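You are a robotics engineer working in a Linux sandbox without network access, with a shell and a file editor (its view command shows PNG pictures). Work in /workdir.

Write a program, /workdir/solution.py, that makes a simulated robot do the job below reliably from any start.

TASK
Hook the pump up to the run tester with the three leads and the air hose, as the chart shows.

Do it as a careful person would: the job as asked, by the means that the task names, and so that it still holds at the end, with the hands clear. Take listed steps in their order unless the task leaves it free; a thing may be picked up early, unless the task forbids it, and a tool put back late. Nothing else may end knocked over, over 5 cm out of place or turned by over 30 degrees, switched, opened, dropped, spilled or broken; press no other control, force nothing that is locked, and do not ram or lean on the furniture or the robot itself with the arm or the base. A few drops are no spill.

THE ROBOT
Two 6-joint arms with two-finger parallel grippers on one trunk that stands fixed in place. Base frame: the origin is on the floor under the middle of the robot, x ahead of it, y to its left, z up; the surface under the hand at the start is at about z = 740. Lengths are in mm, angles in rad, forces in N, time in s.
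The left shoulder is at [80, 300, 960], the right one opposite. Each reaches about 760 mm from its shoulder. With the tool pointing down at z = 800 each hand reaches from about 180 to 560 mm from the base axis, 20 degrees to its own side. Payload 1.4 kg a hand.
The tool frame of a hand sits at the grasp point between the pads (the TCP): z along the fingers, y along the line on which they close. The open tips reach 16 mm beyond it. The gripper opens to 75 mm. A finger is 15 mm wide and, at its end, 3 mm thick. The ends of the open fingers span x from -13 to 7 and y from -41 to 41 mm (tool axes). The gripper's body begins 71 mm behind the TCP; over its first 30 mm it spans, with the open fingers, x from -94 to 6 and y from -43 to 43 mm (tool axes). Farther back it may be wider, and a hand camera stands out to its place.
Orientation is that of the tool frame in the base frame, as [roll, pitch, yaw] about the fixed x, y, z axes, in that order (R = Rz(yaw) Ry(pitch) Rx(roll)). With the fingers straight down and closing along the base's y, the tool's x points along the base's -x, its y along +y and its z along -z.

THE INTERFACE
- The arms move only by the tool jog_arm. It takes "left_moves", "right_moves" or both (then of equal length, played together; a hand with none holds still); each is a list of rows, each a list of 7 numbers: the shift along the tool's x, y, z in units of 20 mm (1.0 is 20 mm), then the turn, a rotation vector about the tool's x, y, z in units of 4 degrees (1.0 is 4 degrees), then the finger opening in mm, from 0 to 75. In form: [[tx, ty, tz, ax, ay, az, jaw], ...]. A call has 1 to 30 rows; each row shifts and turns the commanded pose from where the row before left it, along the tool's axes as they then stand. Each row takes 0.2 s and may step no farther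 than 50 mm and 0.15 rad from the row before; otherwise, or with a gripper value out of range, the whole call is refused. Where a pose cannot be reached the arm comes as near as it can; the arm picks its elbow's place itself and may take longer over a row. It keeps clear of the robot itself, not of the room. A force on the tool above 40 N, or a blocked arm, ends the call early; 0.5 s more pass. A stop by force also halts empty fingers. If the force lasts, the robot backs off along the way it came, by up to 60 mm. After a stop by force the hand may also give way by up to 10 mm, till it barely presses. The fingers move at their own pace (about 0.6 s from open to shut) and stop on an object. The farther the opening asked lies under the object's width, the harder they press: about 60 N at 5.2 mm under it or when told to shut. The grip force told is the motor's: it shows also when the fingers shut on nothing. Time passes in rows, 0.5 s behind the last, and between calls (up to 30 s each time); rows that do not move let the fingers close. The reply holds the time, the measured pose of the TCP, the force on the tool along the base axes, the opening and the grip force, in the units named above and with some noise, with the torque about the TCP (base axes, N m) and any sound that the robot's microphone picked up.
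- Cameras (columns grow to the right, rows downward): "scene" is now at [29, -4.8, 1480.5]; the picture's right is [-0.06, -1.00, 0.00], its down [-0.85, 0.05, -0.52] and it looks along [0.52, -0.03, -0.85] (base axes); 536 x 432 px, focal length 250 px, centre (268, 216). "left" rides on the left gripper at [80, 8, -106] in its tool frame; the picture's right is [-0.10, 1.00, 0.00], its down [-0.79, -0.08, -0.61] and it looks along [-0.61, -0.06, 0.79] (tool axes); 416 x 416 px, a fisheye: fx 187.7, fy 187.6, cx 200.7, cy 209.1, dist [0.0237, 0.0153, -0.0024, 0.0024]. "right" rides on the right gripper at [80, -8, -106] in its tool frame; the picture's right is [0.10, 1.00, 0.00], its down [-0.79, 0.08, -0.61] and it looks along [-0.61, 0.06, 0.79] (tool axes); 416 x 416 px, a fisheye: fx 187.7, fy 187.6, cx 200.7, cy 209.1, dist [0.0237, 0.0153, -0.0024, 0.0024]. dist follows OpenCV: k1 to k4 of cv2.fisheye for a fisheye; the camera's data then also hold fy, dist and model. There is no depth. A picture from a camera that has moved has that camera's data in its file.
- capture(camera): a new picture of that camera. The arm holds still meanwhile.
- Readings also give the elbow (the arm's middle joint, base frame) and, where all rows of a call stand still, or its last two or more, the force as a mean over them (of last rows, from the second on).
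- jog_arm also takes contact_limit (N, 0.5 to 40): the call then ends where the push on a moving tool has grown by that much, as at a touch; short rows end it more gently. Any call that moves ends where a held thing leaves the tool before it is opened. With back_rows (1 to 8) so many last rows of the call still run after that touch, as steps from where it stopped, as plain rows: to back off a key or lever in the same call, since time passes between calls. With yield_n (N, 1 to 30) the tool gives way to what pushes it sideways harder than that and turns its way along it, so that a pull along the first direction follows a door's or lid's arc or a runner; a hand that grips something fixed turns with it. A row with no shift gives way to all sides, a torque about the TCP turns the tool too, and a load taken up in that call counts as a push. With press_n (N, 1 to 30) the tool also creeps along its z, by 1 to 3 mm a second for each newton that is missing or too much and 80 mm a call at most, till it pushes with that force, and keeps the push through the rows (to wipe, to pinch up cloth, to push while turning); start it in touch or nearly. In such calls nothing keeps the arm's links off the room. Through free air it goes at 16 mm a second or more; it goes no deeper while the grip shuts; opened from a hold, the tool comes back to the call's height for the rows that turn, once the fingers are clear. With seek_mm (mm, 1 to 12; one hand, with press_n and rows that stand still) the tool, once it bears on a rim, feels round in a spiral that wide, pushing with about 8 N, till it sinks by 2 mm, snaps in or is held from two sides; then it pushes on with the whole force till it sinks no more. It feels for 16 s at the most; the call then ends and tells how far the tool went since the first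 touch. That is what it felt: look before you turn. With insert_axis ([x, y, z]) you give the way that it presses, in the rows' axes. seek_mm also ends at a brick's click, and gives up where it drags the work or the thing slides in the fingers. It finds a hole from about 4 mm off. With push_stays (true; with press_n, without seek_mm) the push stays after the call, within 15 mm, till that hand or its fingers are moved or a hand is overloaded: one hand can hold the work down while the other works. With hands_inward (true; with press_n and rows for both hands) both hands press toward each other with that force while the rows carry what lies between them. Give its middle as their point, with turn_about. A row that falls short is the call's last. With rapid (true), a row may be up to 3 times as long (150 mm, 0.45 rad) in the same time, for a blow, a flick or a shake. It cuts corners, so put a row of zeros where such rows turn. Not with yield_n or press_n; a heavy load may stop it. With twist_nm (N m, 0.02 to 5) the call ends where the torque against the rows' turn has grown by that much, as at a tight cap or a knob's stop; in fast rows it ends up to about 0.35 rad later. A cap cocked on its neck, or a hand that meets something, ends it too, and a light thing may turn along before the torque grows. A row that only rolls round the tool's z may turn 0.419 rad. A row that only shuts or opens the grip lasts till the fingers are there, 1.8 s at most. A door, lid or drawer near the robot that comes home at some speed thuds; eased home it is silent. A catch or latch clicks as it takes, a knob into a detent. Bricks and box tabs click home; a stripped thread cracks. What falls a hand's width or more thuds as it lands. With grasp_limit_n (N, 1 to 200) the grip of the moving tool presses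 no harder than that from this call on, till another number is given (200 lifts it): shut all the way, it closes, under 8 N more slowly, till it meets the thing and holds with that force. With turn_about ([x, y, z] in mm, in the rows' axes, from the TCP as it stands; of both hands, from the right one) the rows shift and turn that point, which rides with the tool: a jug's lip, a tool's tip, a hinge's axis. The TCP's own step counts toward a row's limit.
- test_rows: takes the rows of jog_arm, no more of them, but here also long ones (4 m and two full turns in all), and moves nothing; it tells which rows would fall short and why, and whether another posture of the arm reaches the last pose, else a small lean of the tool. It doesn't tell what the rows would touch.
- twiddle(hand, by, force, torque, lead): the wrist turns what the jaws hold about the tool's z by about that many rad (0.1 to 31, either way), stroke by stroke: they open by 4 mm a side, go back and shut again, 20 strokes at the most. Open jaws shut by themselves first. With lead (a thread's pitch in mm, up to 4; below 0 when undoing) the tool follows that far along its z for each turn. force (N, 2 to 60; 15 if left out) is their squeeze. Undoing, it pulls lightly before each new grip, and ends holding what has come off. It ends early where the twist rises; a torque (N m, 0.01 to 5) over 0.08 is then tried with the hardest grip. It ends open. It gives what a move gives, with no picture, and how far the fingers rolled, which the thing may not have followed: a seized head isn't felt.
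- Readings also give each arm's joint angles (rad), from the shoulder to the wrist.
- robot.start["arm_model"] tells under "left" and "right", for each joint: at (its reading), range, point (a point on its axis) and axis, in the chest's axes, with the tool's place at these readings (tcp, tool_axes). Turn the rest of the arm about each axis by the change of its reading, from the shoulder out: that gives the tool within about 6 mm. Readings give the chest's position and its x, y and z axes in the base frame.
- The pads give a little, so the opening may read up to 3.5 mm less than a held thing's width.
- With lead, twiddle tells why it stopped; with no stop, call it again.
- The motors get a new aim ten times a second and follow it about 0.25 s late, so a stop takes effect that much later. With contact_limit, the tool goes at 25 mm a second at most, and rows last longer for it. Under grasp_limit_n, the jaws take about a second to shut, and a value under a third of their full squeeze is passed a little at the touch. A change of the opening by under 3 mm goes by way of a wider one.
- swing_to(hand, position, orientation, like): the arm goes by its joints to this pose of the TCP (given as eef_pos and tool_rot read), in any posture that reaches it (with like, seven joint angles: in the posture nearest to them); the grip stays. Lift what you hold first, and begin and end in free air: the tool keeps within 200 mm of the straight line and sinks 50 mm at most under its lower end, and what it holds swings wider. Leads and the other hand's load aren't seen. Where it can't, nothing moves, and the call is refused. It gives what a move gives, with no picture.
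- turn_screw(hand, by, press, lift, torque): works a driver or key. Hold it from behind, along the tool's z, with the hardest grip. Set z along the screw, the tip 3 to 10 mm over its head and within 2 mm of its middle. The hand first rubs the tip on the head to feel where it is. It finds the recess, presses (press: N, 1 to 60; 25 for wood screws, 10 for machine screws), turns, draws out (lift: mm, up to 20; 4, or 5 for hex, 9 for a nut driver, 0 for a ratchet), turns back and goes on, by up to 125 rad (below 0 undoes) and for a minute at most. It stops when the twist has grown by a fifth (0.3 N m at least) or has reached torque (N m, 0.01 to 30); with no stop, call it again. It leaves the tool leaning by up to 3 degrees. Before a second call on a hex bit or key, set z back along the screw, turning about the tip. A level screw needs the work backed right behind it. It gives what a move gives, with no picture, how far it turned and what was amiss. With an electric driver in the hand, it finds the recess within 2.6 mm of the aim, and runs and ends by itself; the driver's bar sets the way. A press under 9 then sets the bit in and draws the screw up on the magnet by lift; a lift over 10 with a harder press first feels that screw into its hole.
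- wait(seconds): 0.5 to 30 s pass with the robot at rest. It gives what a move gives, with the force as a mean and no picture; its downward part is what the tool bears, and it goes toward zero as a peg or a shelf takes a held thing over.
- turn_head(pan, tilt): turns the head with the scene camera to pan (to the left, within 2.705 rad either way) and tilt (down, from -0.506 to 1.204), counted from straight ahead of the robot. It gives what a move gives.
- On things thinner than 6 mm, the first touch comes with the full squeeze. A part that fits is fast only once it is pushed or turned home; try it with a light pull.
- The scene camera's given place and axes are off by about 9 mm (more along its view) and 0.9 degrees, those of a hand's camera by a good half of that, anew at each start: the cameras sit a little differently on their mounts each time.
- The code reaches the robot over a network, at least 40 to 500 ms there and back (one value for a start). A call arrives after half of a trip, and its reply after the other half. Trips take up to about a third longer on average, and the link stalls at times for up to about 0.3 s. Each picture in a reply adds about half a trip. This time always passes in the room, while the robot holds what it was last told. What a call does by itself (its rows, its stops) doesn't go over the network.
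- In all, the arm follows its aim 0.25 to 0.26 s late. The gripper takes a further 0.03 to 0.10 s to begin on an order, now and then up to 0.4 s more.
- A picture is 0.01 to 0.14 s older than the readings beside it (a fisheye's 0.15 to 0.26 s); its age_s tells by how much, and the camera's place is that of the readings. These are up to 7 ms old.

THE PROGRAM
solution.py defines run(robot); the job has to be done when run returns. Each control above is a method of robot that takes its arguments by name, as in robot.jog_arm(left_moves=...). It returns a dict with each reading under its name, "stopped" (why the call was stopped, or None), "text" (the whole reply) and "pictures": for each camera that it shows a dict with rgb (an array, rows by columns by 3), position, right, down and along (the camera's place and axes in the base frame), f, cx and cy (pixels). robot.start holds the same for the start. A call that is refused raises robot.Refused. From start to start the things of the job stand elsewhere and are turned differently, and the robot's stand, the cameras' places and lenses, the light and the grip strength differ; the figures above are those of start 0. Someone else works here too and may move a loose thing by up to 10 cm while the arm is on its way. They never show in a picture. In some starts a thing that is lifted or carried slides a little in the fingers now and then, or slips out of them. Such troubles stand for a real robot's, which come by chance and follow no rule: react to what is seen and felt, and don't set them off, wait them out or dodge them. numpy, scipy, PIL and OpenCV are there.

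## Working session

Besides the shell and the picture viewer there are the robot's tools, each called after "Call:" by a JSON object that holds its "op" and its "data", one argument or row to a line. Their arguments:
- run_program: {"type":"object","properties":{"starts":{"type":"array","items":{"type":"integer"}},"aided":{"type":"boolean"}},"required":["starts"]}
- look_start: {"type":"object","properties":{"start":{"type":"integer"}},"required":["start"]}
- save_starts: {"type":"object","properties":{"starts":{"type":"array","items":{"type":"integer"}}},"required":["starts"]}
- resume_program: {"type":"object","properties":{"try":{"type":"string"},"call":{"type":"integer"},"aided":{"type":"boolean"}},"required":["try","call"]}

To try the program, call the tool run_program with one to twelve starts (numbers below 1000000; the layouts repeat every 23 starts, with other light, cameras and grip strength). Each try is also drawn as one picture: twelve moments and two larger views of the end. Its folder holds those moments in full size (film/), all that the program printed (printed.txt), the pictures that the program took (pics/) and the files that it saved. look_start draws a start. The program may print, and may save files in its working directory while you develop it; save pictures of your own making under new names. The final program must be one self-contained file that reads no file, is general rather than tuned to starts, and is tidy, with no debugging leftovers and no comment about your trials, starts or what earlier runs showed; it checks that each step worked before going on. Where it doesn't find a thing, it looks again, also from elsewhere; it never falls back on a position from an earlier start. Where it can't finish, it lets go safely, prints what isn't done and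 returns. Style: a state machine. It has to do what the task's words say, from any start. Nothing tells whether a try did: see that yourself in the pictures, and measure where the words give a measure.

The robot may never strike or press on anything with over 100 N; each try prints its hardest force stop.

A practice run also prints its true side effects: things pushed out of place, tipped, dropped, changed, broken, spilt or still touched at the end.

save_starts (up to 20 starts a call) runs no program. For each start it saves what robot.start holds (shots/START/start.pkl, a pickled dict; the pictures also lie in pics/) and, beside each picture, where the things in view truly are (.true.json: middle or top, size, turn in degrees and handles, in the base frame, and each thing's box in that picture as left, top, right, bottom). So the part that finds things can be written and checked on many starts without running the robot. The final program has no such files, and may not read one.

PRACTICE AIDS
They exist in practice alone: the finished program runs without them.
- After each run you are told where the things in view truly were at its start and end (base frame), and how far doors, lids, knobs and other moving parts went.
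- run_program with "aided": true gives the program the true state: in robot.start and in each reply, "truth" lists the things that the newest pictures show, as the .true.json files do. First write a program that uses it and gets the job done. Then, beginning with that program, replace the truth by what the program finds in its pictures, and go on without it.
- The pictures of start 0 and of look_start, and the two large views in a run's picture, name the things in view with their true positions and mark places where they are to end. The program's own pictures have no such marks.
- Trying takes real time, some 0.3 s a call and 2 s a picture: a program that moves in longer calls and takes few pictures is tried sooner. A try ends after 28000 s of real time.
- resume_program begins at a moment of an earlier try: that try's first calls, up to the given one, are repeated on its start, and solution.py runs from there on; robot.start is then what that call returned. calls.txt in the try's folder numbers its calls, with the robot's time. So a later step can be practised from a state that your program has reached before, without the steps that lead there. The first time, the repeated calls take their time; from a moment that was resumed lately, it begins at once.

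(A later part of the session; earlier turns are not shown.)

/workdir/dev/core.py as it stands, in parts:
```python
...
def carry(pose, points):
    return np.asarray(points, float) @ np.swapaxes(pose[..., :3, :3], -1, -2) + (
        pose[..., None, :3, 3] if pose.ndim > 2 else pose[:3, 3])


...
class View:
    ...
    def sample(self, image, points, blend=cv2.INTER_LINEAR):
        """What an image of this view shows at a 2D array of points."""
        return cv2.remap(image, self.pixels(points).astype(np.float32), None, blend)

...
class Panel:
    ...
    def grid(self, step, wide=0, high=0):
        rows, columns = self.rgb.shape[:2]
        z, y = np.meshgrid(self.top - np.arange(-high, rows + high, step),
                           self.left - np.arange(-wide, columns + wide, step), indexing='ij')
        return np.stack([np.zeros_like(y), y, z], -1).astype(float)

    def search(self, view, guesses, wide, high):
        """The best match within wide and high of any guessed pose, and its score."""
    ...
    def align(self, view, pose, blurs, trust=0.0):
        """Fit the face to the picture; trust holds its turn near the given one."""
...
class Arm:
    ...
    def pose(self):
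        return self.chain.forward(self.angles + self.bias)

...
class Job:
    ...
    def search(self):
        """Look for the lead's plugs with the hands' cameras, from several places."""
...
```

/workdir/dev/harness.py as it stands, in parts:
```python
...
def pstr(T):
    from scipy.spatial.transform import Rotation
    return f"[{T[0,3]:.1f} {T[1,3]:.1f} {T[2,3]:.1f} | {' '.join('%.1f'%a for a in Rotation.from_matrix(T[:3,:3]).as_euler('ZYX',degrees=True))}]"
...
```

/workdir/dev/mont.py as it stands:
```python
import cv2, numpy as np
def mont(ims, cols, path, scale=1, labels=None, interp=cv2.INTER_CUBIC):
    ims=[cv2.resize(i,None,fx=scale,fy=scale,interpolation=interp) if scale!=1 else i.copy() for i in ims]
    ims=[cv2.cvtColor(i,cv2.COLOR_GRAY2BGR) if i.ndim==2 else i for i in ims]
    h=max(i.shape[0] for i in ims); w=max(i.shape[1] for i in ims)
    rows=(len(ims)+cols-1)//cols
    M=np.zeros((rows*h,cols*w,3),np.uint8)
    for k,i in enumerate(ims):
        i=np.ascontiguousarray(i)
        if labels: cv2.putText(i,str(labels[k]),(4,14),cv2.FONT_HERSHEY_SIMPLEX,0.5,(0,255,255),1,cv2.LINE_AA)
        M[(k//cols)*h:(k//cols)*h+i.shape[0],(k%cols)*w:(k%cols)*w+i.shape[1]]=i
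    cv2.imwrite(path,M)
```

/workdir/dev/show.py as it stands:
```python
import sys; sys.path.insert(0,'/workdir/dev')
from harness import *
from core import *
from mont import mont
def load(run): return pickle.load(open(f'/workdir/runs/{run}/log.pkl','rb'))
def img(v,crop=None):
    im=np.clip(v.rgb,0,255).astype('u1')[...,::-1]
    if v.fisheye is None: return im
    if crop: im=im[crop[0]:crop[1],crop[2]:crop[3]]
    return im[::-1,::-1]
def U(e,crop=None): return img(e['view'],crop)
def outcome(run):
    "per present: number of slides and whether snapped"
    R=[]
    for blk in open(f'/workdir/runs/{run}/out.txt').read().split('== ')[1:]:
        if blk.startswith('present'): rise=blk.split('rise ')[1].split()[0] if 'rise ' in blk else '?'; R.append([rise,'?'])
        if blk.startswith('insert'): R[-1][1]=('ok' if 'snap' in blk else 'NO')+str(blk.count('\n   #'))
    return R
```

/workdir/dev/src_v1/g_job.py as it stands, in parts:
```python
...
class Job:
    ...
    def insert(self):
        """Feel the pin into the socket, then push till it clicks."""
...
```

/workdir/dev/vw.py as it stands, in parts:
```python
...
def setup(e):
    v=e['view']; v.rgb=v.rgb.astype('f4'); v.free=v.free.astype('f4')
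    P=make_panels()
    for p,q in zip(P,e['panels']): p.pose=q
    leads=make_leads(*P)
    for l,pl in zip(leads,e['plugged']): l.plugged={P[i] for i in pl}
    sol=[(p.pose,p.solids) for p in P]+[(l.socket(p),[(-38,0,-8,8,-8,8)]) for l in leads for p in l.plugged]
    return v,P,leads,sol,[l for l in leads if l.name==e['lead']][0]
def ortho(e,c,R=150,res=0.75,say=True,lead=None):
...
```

```bash
cd /workdir/dev; cat > t50.py <<'E'
import sys; sys.path.insert(0,'/workdir/dev')
from vw import *
ims=[];labs=[]
for run,n in (('024_start8',428),('024_start10',304),('024_start13',390)):
    L=load(run); e=[e for e in L if e['n']==n][0]; v,P,leads,sol,lead=setup(e); p=P[0]
    for blurs in ((3,1.5,0.5),(5,3,1.5,0.5),(2,1,0.5),(1,0.5)):
        f,m=p.align(v,p.pose,blurs,30); print(run,blurs,round(m,2),pstr(inv(p.pose)@f),carry(f,[0,-88,0])-carry(p.pose,[0,-88,0]))
    w=carry(p.pose,p.grid(0.33,15,15)); im=v.sample(v.rgb,w,cv2.INTER_CUBIC)*(0.5+0.5*v.sample(v.free,w))[...,None]
    ims.append((255*(np.clip(im,0,255)/255)**0.7).astype('u1')[...,::-1].copy()); labs.append(run)
ims.append(cv2.copyMakeBorder(cv2.resize(p.rgb.astype('u1')[...,::-1],None,fx=3,fy=3,interpolation=cv2.INTER_CUBIC),45,45,45,45,0)); labs.append('')
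mont(ims,2,'/workdir/v/a.png',1,labs)
E
python3 t50.py
```

```text
024_start8 (3, 1.5, 0.5) 0.37 [-58.7 -22.5 0.6 | 0.0 -0.0 0.0] [-59.3 -20.8   0.6]
024_start8 (5, 3, 1.5, 0.5) -0.09 [-97.9 -61.7 -16.1 | 0.0 0.0 -0.0] [-99.7 -58.8 -16.1]
024_start8 (2, 1, 0.5) 0.59 [-35.1 -15.7 2.3 | -0.0 0.0 -0.0] [-35.5 -14.6   2.4]
024_start8 (1, 0.5) 0.39 [-30.5 -14.4 -0.6 | -0.0 -0.0 -0.0] [-30.9 -13.5  -0.6]
024_start10 (3, 1.5, 0.5) 0.66 [-5.0 2.3 2.0 | 0.0 -0.0 0.0] [-5.   2.3  2. ]
024_start10 (5, 3, 1.5, 0.5) 0.98 [-4.8 2.2 6.5 | 0.0 -0.0 0.1] [-4.8  2.3  6.3]
024_start10 (2, 1, 0.5) 0.67 [-5.0 2.3 2.1 | 0.0 -0.0 0.0] [-5.   2.3  2.1]
024_start10 (1, 0.5) 0.58 [7.0 1.7 2.0 | 0.0 0.0 0.0] [7.  1.6 2. ]
024_start13 (3, 1.5, 0.5) 0.94 [-3.4 0.0 0.5 | 0.0 -0.0 0.1] [-3.4  0.   0.4]
024_start13 (5, 3, 1.5, 0.5) 0.58 [-45.2 8.3 1.2 | 0.0 -0.0 0.0] [-45.2   8.4   1.2]
024_start13 (2, 1, 0.5) 0.94 [-3.4 0.0 0.5 | 0.0 -0.0 0.1] [-3.4  0.   0.4]
024_start13 (1, 0.5) 0.94 [-3.5 -0.0 0.5 | 0.0 -0.0 0.1] [-3.4  0.   0.4]
```

View /workdir/v/a.png

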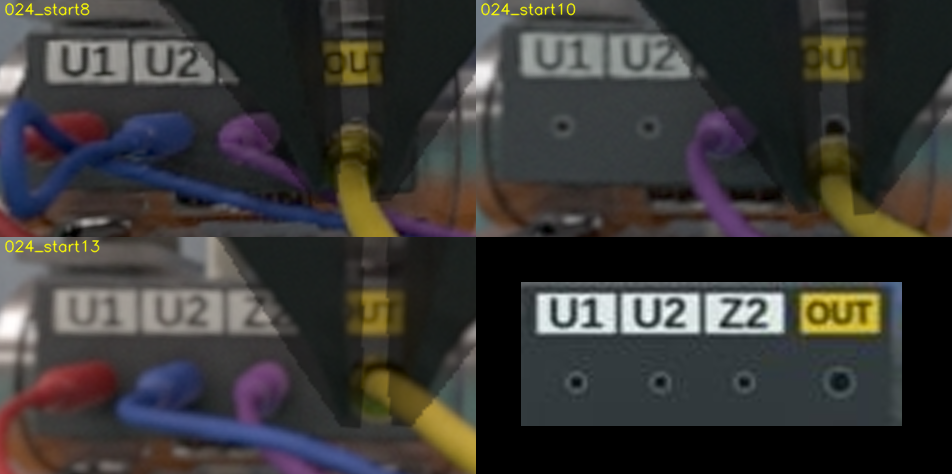

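```bash
cd /workdir/dev; cat > t51.py <<'E'
import sys,glob; sys.path.insert(0,'/workdir/dev')
from vw import *
tot=0
for run in sorted(r.split('/')[-1] for r in glob.glob('/workdir/runs/024_*')):
    L=load(run); seen=set()
    for e in L:
        if e['tag']!='measure': continue
        key=(e['lead'],e['plan']['panel'],e['who'],tuple(e['plan']['handle'][:2,3].round()))
        if key in seen: continue
        seen.add(key)
        v,P,leads,sol,lead=setup(e); p=P[e['plan']['panel']]; s=[0,-p.sockets[lead.labels[p]],0]
        f,m=p.align(v,p.pose,(3,1.5,0.5),30); d0=carry(f,s)-carry(p.pose,s)
        sc,g=p.search(v,[p.pose],12,12); dg=(inv(p.pose)@g)[1:3,3]
        f,m2=p.align(v,g,(1.5,0.5),30); d1=carry(f,s)-carry(p.pose,s); tot+=1
        if np.abs(d0-d1)[1:].max()>0.4 or min(m,m2)<0.8: print(run,e['n'],e['who'],lead.labels[p],'%.2f'%m,d0,'| search %.2f'%sc,dg,'%.2f'%m2,d1)
print(tot)
E
python3 t51.py
```

```text
024_start10 304 right OUT 0.66 [-5.   2.3  2. ] | search 0.66 [4. 6.] 0.98 [-4.8  2.3  6.3]
024_start10 426 left LINE 0.75 [-5.3 -1.7  3.8] | search 0.35 [-2.  4.] 0.75 [-5.3 -1.7  3.8]
024_start2 286 right OUT 0.81 [-20.9  -6.2   2.6] | search 0.69 [4. 4.] 0.97 [-2.2  2.8  3.9]
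024_start8 428 right OUT 0.37 [-59.3 -20.8   0.6] | search 0.68 [4. 4.] 0.97 [-2.3  3.1  4.5]
98
```

```bash
cd /workdir/dev; python3 vw.py 024_start10 153,420,-160,170 177,420,-160,170 180,420,-180,150 236,420,-160,170 240,450,-160,120 476,420,-180,170; python3 - <<'E'
import sys; sys.path.insert(0,'/workdir/dev')
from show import *
L=load('024_start10')
print([pstr(p) for p in L[-1]['panels']])
for e in L:
    if e['who']=='scene': print(e['n'],[(t['centre'],t['yaw'],t['tilt']) for t in e['truth'] if t['name']=='blue plug'])
E
```

```text
154 survey scene eye [  13.   32. 1480.] [(np.float64(0.49), '[350.4 63.9 746.5 | 155.0 0.0 0.0]')]
178 survey scene eye [  14.   32. 1480.] [(np.float64(0.9), '[481.5 -112.3 746.5 | 56.0 0.0 0.0]'), (np.float64(0.69), '[628.2 -279.7 746.5 | -89.0 0.0 0.0]'), (np.float64(0.58), '[450.6 -169.8 746.5 | 41.0 0.0 0.0]')]
181 inspect right eye [ 481. -125.  922.] [(np.float64(0.86), '[495.6 -107.8 746.5 | 58.0 0.0 0.0]')]
237 survey scene eye [  13.   32. 1480.] [(np.float64(0.8), '[478.1 -109.3 746.5 | 69.0 0.0 0.0]'), (np.float64(0.72), '[628.2 -279.4 746.5 | -89.0 0.0 0.0]'), (np.float64(0.62), '[446.9 -254.5 746.5 | -111.0 0.0 0.0]'), (np.float64(0.46), '[485.8 -179.7 746.5 | -141.0 0.0 0.0]')]
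240 inspect left eye [334. -20. 962.] [(np.float64(0.88), '[492.8 -111.6 746.5 | 71.0 0.0 0.0]'), (np.float64(0.63), '[461.3 -261.5 746.5 | -130.0 0.0 0.0]'), (np.float64(0.49), '[434.0 -322.6 746.5 | -131.0 0.0 0.0]'), (np.float64(0.48), '[462.1 -290.4 746.5 | 48.0 0.0 0.0]')]
477 survey scene eye [  13.   32. 1480.] [(np.float64(0.91), '[470.8 -131.3 746.5 | 90.0 0.0 0.0]'), (np.float64(0.56), '[461.7 -231.3 746.5 | -105.0 0.0 0.0]'), (np.float64(0.48), '[431.3 -298.3 746.5 | -98.0 0.0 0.0]')]
['[522.0 227.9 800.3 | -0.2 0.0 0.0]', '[524.9 -62.9 801.7 | 0.1 0.0 0.0]']
5 [([453.0, -100.0, 746.0], -28.0, 90), ([490.0, -123.0, 746.0], -34.0, 90)]
59 [([453.0, -100.0, 746.0], -28.0, 90), ([490.0, -123.0, 746.0], -34.0, 90)]
76 [([453.0, -100.0, 746.0], -28.0, 90), ([490.0, -123.0, 746.0], -34.0, 90)]
93 [([453.0, -100.0, 746.0], -28.0, 90), ([490.0, -123.0, 746.0], -34.0, 90)]
117 [([453.0, -100.0, 746.0], -28.0, 90), ([490.0, -123.0, 746.0], -34.0, 90)]
131 [([453.0, -100.0, 746.0], -28.0, 90), ([490.0, -123.0, 746.0], -34.0, 90)]
154 [([453.0, -100.0, 746.0], -28.0, 90), ([490.0, -123.0, 746.0], -34.0, 90)]
178 [([519.0, -140.0, 802.0], -89.0, 90), ([490.0, -123.0, 746.0], -34.0, 90)]
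192 [([519.0, -140.0, 802.0], -87.0, 91), ([490.0, -123.0, 746.0], -33.0, 90)]
206 [([519.0, -140.0, 802.0], -87.0, 91), ([490.0, -123.0, 746.0], -33.0, 90)]
220 [([519.0, -140.0, 802.0], -86.0, 91), ([490.0, -123.0, 746.0], -33.0, 90)]
237 [([518.0, -141.0, 802.0], -86.0, 91), ([489.0, -121.0, 746.0], -20.0, 90)]
248 [([518.0, -141.0, 802.0], -86.0, 91), ([489.0, -121.0, 746.0], -20.0, 90)]
263 [([518.0, -140.0, 802.0], -87.0, 91), ([484.0, -122.0, 746.0], -22.0, 90)]
268 [([518.0, -140.0, 802.0], -87.0, 91), ([484.0, -122.0, 746.0], -22.0, 90)]
293 [([518.0, -140.0, 802.0], -87.0, 91), ([484.0, -122.0, 746.0], -21.0, 90)]
346 [([518.0, -140.0, 802.0], -87.0, 91), ([484.0, -122.0, 746.0], -21.0, 90)]
367 [([518.0, -140.0, 802.0], -87.0, 91), ([484.0, -122.0, 746.0], -21.0, 90)]
389 [([518.0, -140.0, 802.0], -87.0, 91), ([484.0, -122.0, 746.0], -21.0, 90)]
405 [([518.0, -140.0, 802.0], -87.0, 91), ([484.0, -122.0, 746.0], -21.0, 90)]
437 [([518.0, -140.0, 802.0], -87.0, 91), ([484.0, -122.0, 746.0], -21.0, 90)]
442 [([518.0, -140.0, 802.0], -87.0, 91), ([484.0, -122.0, 746.0], -21.0, 90)]
450 [([518.0, -140.0, 802.0], -87.0, 91), ([484.0, -122.0, 746.0], -21.0, 90)]
477 [([518.0, -140.0, 802.0], -87.0, 91), ([485.0, -143.0, 746.0], 0.0, 90)]
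484 [([518.0, -140.0, 802.0], -87.0, 91), ([485.0, -143.0, 746.0], 0.0, 90)]
512 [([518.0, -141.0, 802.0], -87.0, 91), ([485.0, -142.0, 746.0], 8.0, 90)]
519 [([518.0, -141.0, 802.0], -87.0, 91), ([485.0, -142.0, 746.0], 8.0, 90)]
528 [([518.0, -141.0, 802.0], -87.0, 91), ([485.0, -142.0, 746.0], 8.0, 90)]
548 [([518.0, -141.0, 802.0], -87.0, 91), ([485.0, -142.0, 746.0], 8.0, 90)]
577 [([518.0, -140.0, 802.0], -87.0, 91), ([486.0, -152.0, 746.0], 1.0, 90)]
584 [([518.0, -140.0, 802.0], -87.0, 91), ([486.0, -152.0, 746.0], 1.0, 90)]
```

View /workdir/v/a.png

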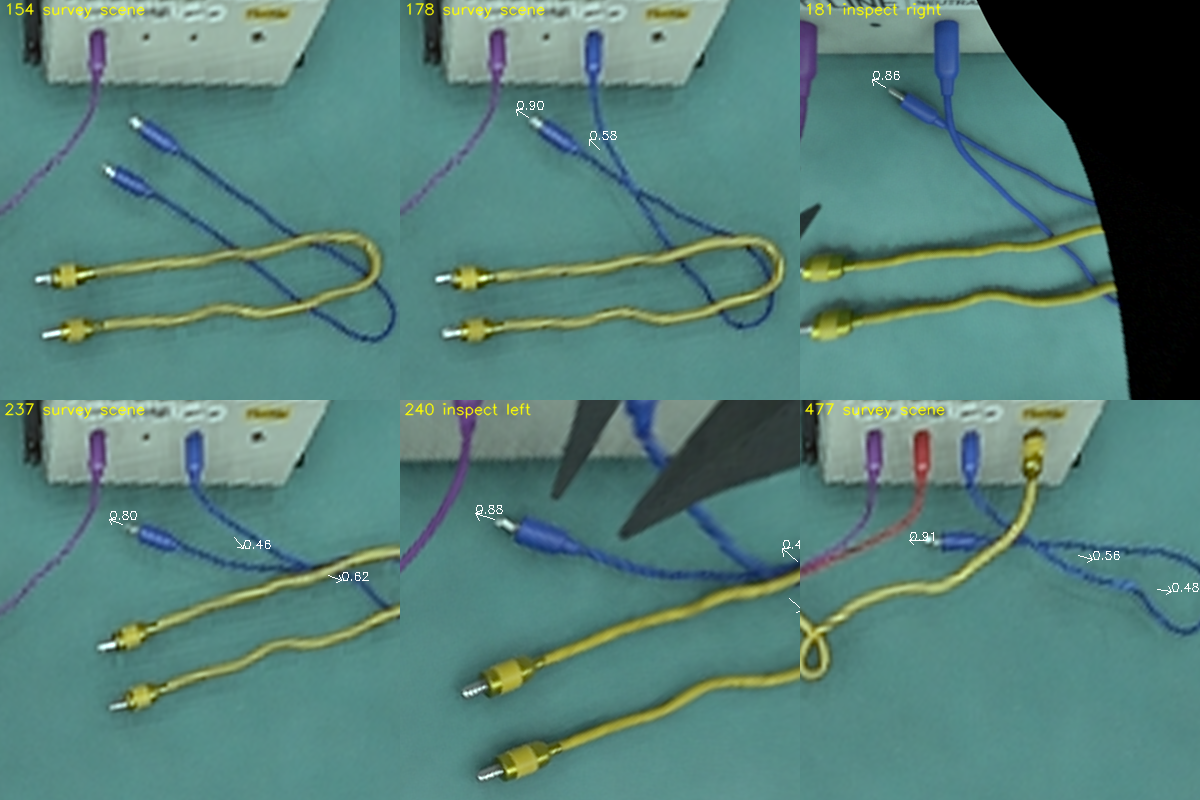

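```bash
cd /workdir/dev; cat > t52.py <<'E'
import sys; sys.path.insert(0,'/workdir/dev')
from vw import *
ims=[];labs=[]
for a in sys.argv[1:]:
    run,n=a.split(':'); n=int(n); L=load('024_start'+run if '_' not in run else run)
    e=[e for e in L if e['n']>n and e['tag']=='inspect'][0]
    name=e['lead'].split()[0].replace('air','hose')
    T=[t for t in e['truth'] if t['name']==name+' plug' and (t['centre'][2]<795)]
    print(a,[(t['centre'],t['yaw'],t['tilt']) for t in T])
    c=min(T,key=lambda t:np.linalg.norm(np.array(t['centre'])-e['view'].pose[:3,3]))['centre'][:2] if T else e['view'].pose[:2,3]
    ims.append(ortho(e,c,100,0.5)); labs.append(a)
mont(ims,3,'/workdir/v/a.png',1,labs)
E
python3 t52.py 7:342 13:172 13:186 13:212 8:477 8:553 19:451 19:525 5:438 | sed 's/np.float64//g'
```

```text
7:342 [([445.0, -234.0, 750.0], -179.0, 71)]
346 inspect right eye [ 443. -232.  921.] [((0.87), '[446.3 -247.8 746.5 | -76.0 0.0 0.0]')]
13:172 [([445.0, -238.0, 748.0], -165.0, 86)]
176 inspect right eye [ 425. -240.  931.] [((1.01), '[443.3 -245.8 748.0 | -64.0 0.0 0.0]')]
13:186 [([445.0, -238.0, 748.0], -165.0, 86)]
190 inspect right eye [ 425. -197.  926.] [((0.95), '[450.6 -247.2 748.0 | -63.0 0.0 0.0]'), ((0.6), '[299.9 -24.9 748.0 | 154.0 0.0 0.0]'), ((0.49), '[406.7 -160.5 748.0 | 117.0 0.0 0.0]'), ((0.46), '[381.4 -100.5 748.0 | 110.0 0.0 0.0]')]
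13:212 [([445.0, -238.0, 748.0], -165.0, 86)]
217 inspect right eye [451. -94. 930.] [((0.6), '[390.7 -94.7 748.0 | -46.0 0.0 0.0]'), ((0.49), '[293.7 -24.9 748.0 | 164.0 0.0 0.0]'), ((0.47), '[418.0 -83.9 748.0 | -176.0 0.0 0.0]'), ((0.46), '[408.0 -161.8 748.0 | 118.0 0.0 0.0]')]
8:477 [([394.0, -264.0, 747.0], -151.0, 90), ([324.0, -207.0, 748.0], -110.0, 90)]
481 inspect right eye [ 392. -285.  926.] [((1.0), '[389.8 -284.5 748.0 | -63.0 0.0 0.0]')]
8:553 [([387.0, 211.0, 765.0], -164.0, 83)]
557 inspect left eye [ 307.  144. 1003.] [((0.6), '[408.6 216.9 748.0 | 55.0 0.0 0.0]'), ((0.56), '[347.2 217.9 748.0 | -76.0 0.0 0.0]'), ((0.56), '[369.1 294.8 748.0 | 79.0 0.0 0.0]'), ((0.51), '[335.4 288.8 748.0 | 93.0 0.0 0.0]'), ((0.51), '[303.4 167.3 748.0 | 157.0 0.0 0.0]'), ((0.48), '[357.2 149.8 748.0 | -12.0 0.0 0.0]')]
19:451 [([397.0, 270.0, 748.0], 150.0, 82)]
455 inspect left eye [385. 285. 928.] [((0.97), '[393.5 286.5 746.5 | 80.0 0.0 0.0]')]
19:525 [([395.0, 266.0, 746.0], 169.0, 90)]
530 inspect left eye [383. 282. 927.] [((1.0), '[391.7 282.1 746.5 | 79.0 0.0 0.0]')]
5:438 [([397.0, -175.0, 747.0], -79.0, 90)]
442 inspect right eye [ 409. -204.  935.] [((0.52), '[408.9 -158.6 748.0 | 64.0 0.0 0.0]'), ((0.51), '[330.4 -261.5 748.0 | 94.0 0.0 0.0]'), ((0.48), '[363.8 -219.5 748.0 | 65.0 0.0 0.0]'), ((0.48), '[434.8 -138.2 748.0 | -150.0 0.0 0.0]'), ((0.47), '[337.4 -376.9 748.0 | -47.0 0.0 0.0]'), ((0.46), '[361.0 -231.9 748.0 | 56.0 0.0 0.0]')]
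```

View /workdir/v/a.png

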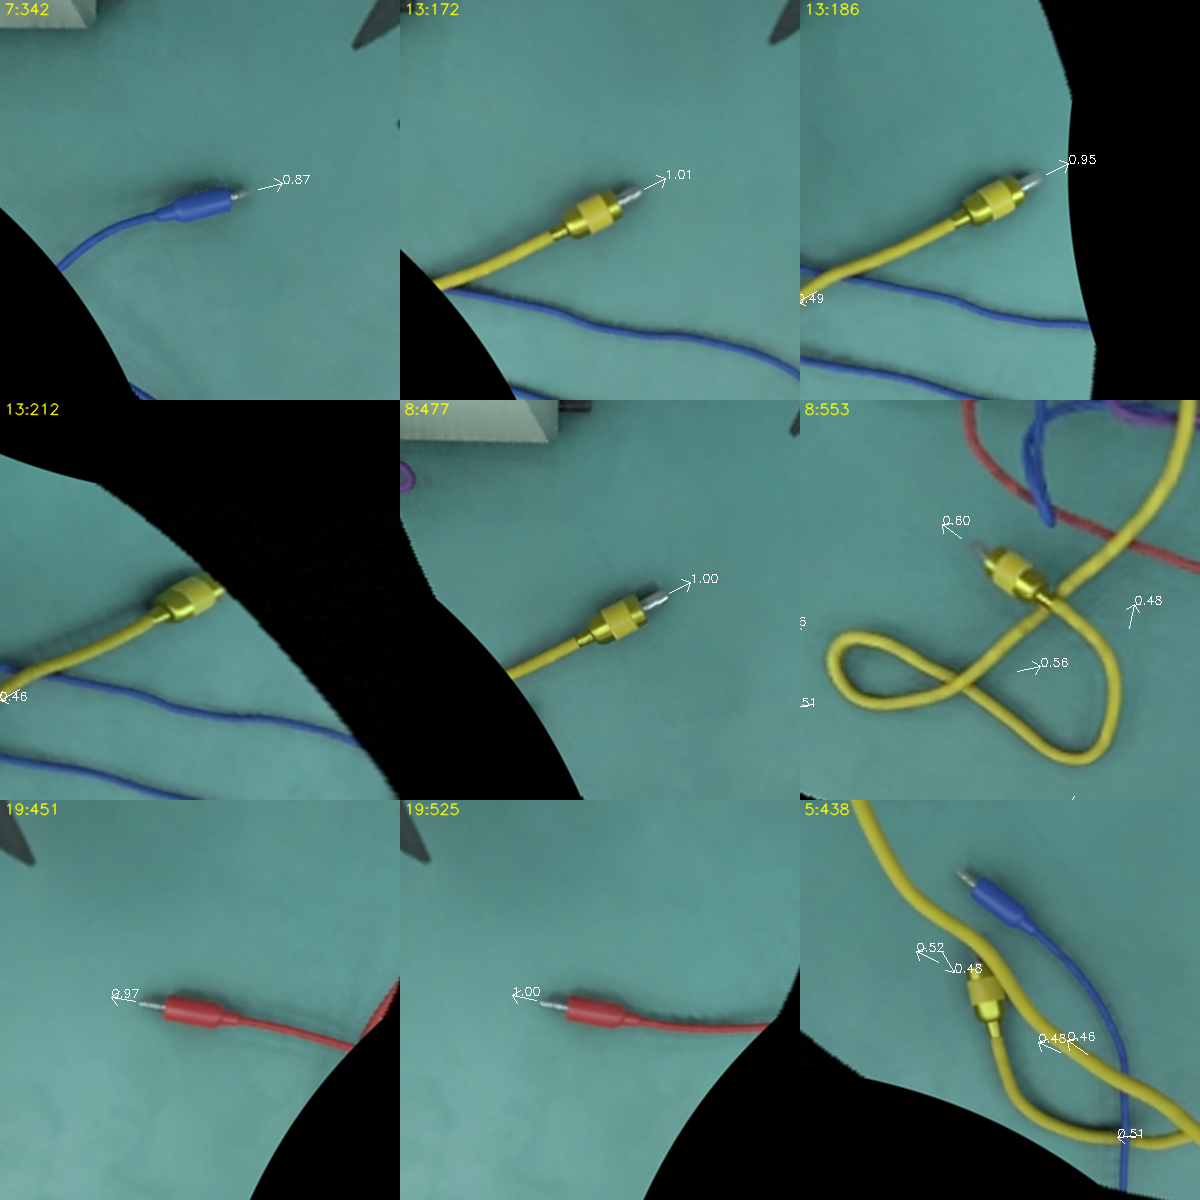

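```bash
cd /workdir/dev; awk '/== survey #386/,/== survey #406/' ../runs/024_start5/out.txt | cut -c1-200; python3 - <<'E'
import pickle,numpy as np
st,L=pickle.load(open('../runs/024_start5/calls.pkl','rb'))
for i,(k,kw,r) in enumerate(L):
    if 396<=i<406 and k=='jog_arm': print(i+1,k,len(kw.get('left_moves',[])),r.get('t'),r.get('left_eef_pos'),r.get('left_joint angles'),r.get('left_force'),r.get('left_opening'))
st,L=pickle.load(open('../runs/024_start8/calls.pkl','rb'))
for i,(k,kw,r) in enumerate(L):
    if 178<=i<188 and k=='jog_arm': print(i+1,k,len(kw.get('right_moves',[])),r.get('t'),r.get('right_eef_pos'),r.get('right_joint angles'),r.get('right_force'),r.get('right_opening'))
E
python3 vw.py 024_start5 387,400,20,260 407,400,20,260 024_start8 134,400,-50,260 189,400,-50,260 574,230,60,150 574 | cut -c1-100
```

```text
== survey #386 t=1003 real=1963 air hose
  aim air hose [429.2 5.7 748.0 | -44.0 0.0 0.0] left
== inspect #388 t=1008 real=1979 air hose
  plan plug left cost 20 plug [432.7 7.1 748.0 | -33.0 0.0 0.0] open 31 lean 49 gx -24.1 -> OUT
   true d [-3.6 -9.6  1. ] z 749.0 yaw -119.0 tilt 85
== pick #391 t=1027 real=2001 air hose
   came [ 5.8  3.  -0.7]
   came [-0.6  0.4  1.1]
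   < 395 jog_arm {'contact_limit': 7} ["stopped in row 7 (left hand): the force on the tool changed by as much as was asked; the commanded pose now lies on the row's line, as far along as the tool got
  touch [ 0.2 -0.7  3.9] [-0.1 -0.  -0.3]
  pressed [-0.9 -0.4  2.6]
  opening 14.4 grasp [-25.1 0.0 7.8 | 180.0 49.0 180.0]
== bring #398 t=1047 real=2050 air hose
bring: the arm fell short
== set_aside #399 t=1051 real=2065 air hose
  aside [394.0 -175.0 748.0 | -60.0 0.0 0.0]
== lay_down #399 t=1051 real=2065 air hose
lay_down: the arm fell short
== put_down #400 t=1056 real=2089 air hose
   < 403 jog_arm {'contact_limit': 7} ["stopped in row 6 (left hand): the force on the tool changed by as much as was asked; the commanded pose now lies on the row's line, as far along as the tool got
   < 404 jog_arm {'contact_limit': 7} ["stopped in row 4 (left hand): the force on the tool changed by as much as was asked; the commanded pose now lies on the row's line, as far along as the tool got
  touch [9.8 8.3 5.4] [-3.6 -0.2  0.5]
== get_clear #404 t=1061 real=2108 air hose
== survey #406 t=1064 real=2118 air hose
397 jog_arm 2 1045.7 [405.5, 6.1, 761.9] [0.74, 0.642, 0.0, 2.246, -0.62, 1.684, 0.063] [0.0, 0.3, 4.4] 14.4
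398 jog_arm 5 1047.4 [401.0, 10.1, 803.6] [0.74, 0.48, 0.0, 2.244, -0.433, 1.682, 0.059] [0.1, -0.1, -1.8] 14.4
399 jog_arm 14 1050.9 [451.4, 158.9, 853.7] [0.41, 0.23, 0.0, 2.356, -0.314, 1.792, 0.227] [0.3, -3.0, -0.2] 14.4
400 jog_arm 19 1055.8 [378.6, 4.1, 769.0] [0.836, 0.578, 0.0, 2.234, -0.436, 1.751, -0.188] [5.7, 10.2, 2.9] 14.4
401 jog_arm 2 1057.0 [378.5, 4.1, 768.9] [0.836, 0.578, 0.0, 2.234, -0.436, 1.751, -0.188] [5.3, 9.8, 2.5] 14.4
402 jog_arm 2 1058.1 [377.3, 4.6, 769.4] [0.836, 0.572, 0.0, 2.234, -0.428, 1.749, -0.188] [4.9, 8.9, 0.2] 14.4
403 jog_arm 7 1059.9 [384.1, 12.9, 766.4] [0.833, 0.588, 0.0, 2.236, -0.445, 1.801, -0.208] [1.4, -0.3, 2.0] 14.4
404 jog_arm 6 1061.4 [389.8, 13.7, 766.5] [0.824, 0.599, 0.0, 2.236, -0.475, 1.805, -0.206] [0.9, 0.6, 1.4] 14.4
405 jog_arm 2 1062.8 [393.3, 16.4, 768.6] [0.817, 0.595, 0.0, 2.236, -0.478, 1.815, -0.213] [-0.4, 2.4, 3.6] 30.3
406 jog_arm 5 1064.5 [390.3, 16.6, 814.1] [0.813, 0.435, 0.0, 2.224, -0.298, 1.791, -0.215] [-0.5, -0.4, -0.5] 30.5
180 jog_arm 8 473.2 [428.6, -188.9, 814.9] [0.367, 0.279, 0.0, 2.519, -0.515, 1.805, 0.241] [-2.8, 8.6, 0.3] 13.6
181 jog_arm 9 475.8 [435.3, -188.8, 807.1] [0.353, 0.323, 0.0, 2.459, -0.456, 1.782, 0.222] [-6.4, 8.6, 2.1] 13.6
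182 jog_arm 3 477.1 [429.4, -188.3, 807.8] [0.358, 0.305, 0.0, 2.484, -0.464, 1.784, 0.234] [-0.8, 9.1, -0.2] 13.6
183 jog_arm 24 482.9 [313.2, -353.8, 804.0] [-0.515, 0.082, 0.0, 2.623, 0.195, 0.845, -1.408] [0.6, 0.9, 0.7] 13.6
184 jog_arm 2 484.1 [313.1, -353.7, 804.0] [-0.515, 0.082, 0.0, 2.623, 0.195, 0.845, -1.408] [0.4, 0.1, -0.6] 13.6
185 jog_arm 3 485.5 [314.6, -353.4, 780.0] [-0.511, 0.192, 0.0, 2.655, 0.045, 0.845, -1.403] [0.3, -0.4, 0.2] 13.6
186 jog_arm 9 487.6 [311.4, -352.8, 763.5] [-0.522, 0.276, 0.0, 2.667, -0.033, 0.834, -1.412] [-1.0, -0.4, 1.6] 13.6
187 jog_arm 2 489.0 [310.9, -352.6, 763.4] [-0.522, 0.276, 0.0, 2.665, -0.026, 0.834, -1.422] [-1.0, -0.4, 0.9] 29.5
188 jog_arm 5 490.8 [310.1, -351.4, 811.2] [-0.517, 0.049, 0.0, 2.616, 0.255, 0.838, -1.428] [-2.4, 1.4, 0.2] 29.5
388 survey scene eye [  35.   19. 1485.] [(np.float64(0.75), '[430.5 6.1 748.0 | -41.0 0.0 0.0]'), (
408 survey scene eye [  35.   19. 1485.] [(np.float64(0.72), '[301.2 -32.7 748.0 | -107.0 0.0 0.0]')
135 survey scene eye [  29.  -10. 1477.] [(np.float64(0.76), '[427.1 -70.0 748.0 | 39.0 0.0 0.0]'), 
190 survey scene eye [  29.  -10. 1477.] [(np.float64(0.9), '[356.5 -31.7 748.0 | 57.0 0.0 0.0]'), (
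575 survey scene eye [  29.  -10. 1477.] [(np.float64(0.75), '[464.6 133.6 748.0 | -13.0 0.0 0.0]'),
```

View /workdir/v/a.png

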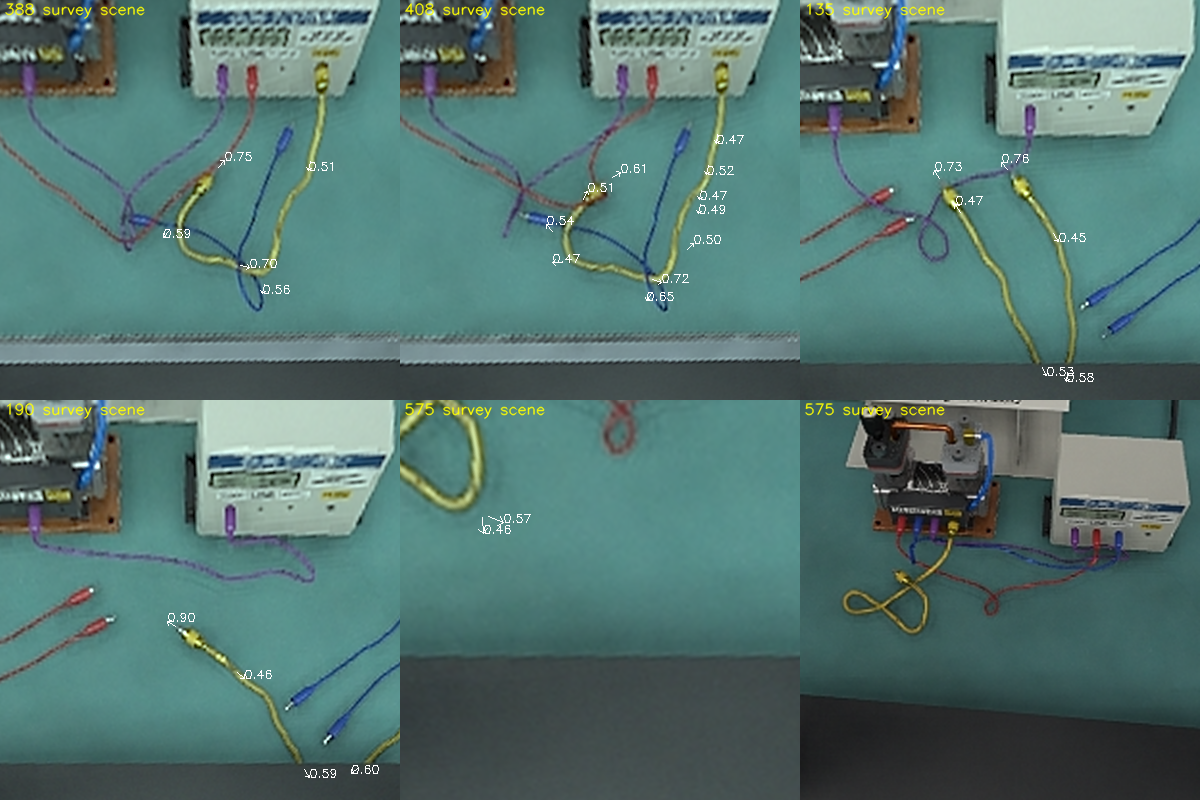

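```bash
cd /workdir/dev; awk '/== survey #572/,/== survey #597/' ../runs/024_start8/out.txt | cut -c1-200; python3 - <<'E'
from show import *
L=load('024_start8'); print([(e['n'],e['tag'],e['who']) for e in L if 570<e['n']<598])
E
python3 vw.py 024_start8 577,300,100,220 577 581,300,100,220 581 584,300,100,220 584 | sed 's/np.float64//g' | cut -c1-300
```

```text
== survey #572 t=1481 real=3121 air hose
== search #575 t=1491 real=3135 air hose
  aim air hose [152.4 66.8 748.0 | -91.0 0.0 0.0] right
== inspect #578 t=1503 real=3152 air hose
inspect: no plug of the air hose lies here
== get_clear #584 t=1527 real=3180 air hose
== survey #585 t=1531 real=3184 air hose
== search #587 t=1538 real=3195 air hose
  aim air hose [152.6 65.2 748.0 | -93.0 0.0 0.0] right
== inspect #590 t=1550 real=3213 air hose
inspect: no plug of the air hose lies here
== get_clear #596 t=1575 real=3241 air hose
== survey #597 t=1579 real=3245 air hose
[(575, 'survey', 'scene'), (578, 'search', 'left'), (582, 'inspect', 'right'), (584, 'inspect', 'right'), (587, 'survey', 'scene'), (590, 'search', 'left'), (594, 'inspect', 'right'), (596, 'inspect', 'right')]
578 search left eye [386.  42. 983.] [((0.68), '[152.4 66.8 748.0 | -91.0 0.0 0.0]'), ((0.65), '[146.8 -40.8 748.0 | 89.0 0.0 0.0]'), ((0.5), '[306.7 165.9 748.0 | 175.0 0.0 0.0]')]
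582 inspect right eye [156.  73. 923.] [((0.7), '[383.6 316.2 748.0 | 78.0 0.0 0.0]'), ((0.63), '[303.7 178.4 748.0 | 165.0 0.0 0.0]'), ((0.5), '[370.1 252.5 748.0 | 36.0 0.0 0.0]'), ((0.47), '[450.0 242.5 748.0 | 23.0 0.0 0.0]')]
584 inspect right eye [306. 171. 921.] [((0.56), '[336.1 244.8 748.0 | 139.0 0.0 0.0]'), ((0.51), '[416.0 225.8 748.0 | 58.0 0.0 0.0]'), ((0.49), '[303.6 171.5 748.0 | 157.0 0.0 0.0]'), ((0.48), '[301.3 177.4 748.0 | -123.0 0.0 0.0]'), ((0.46), '[430.7 149.3 748.0 | 142.0 0.0 0.0]'), ((0.46), '[406.
```

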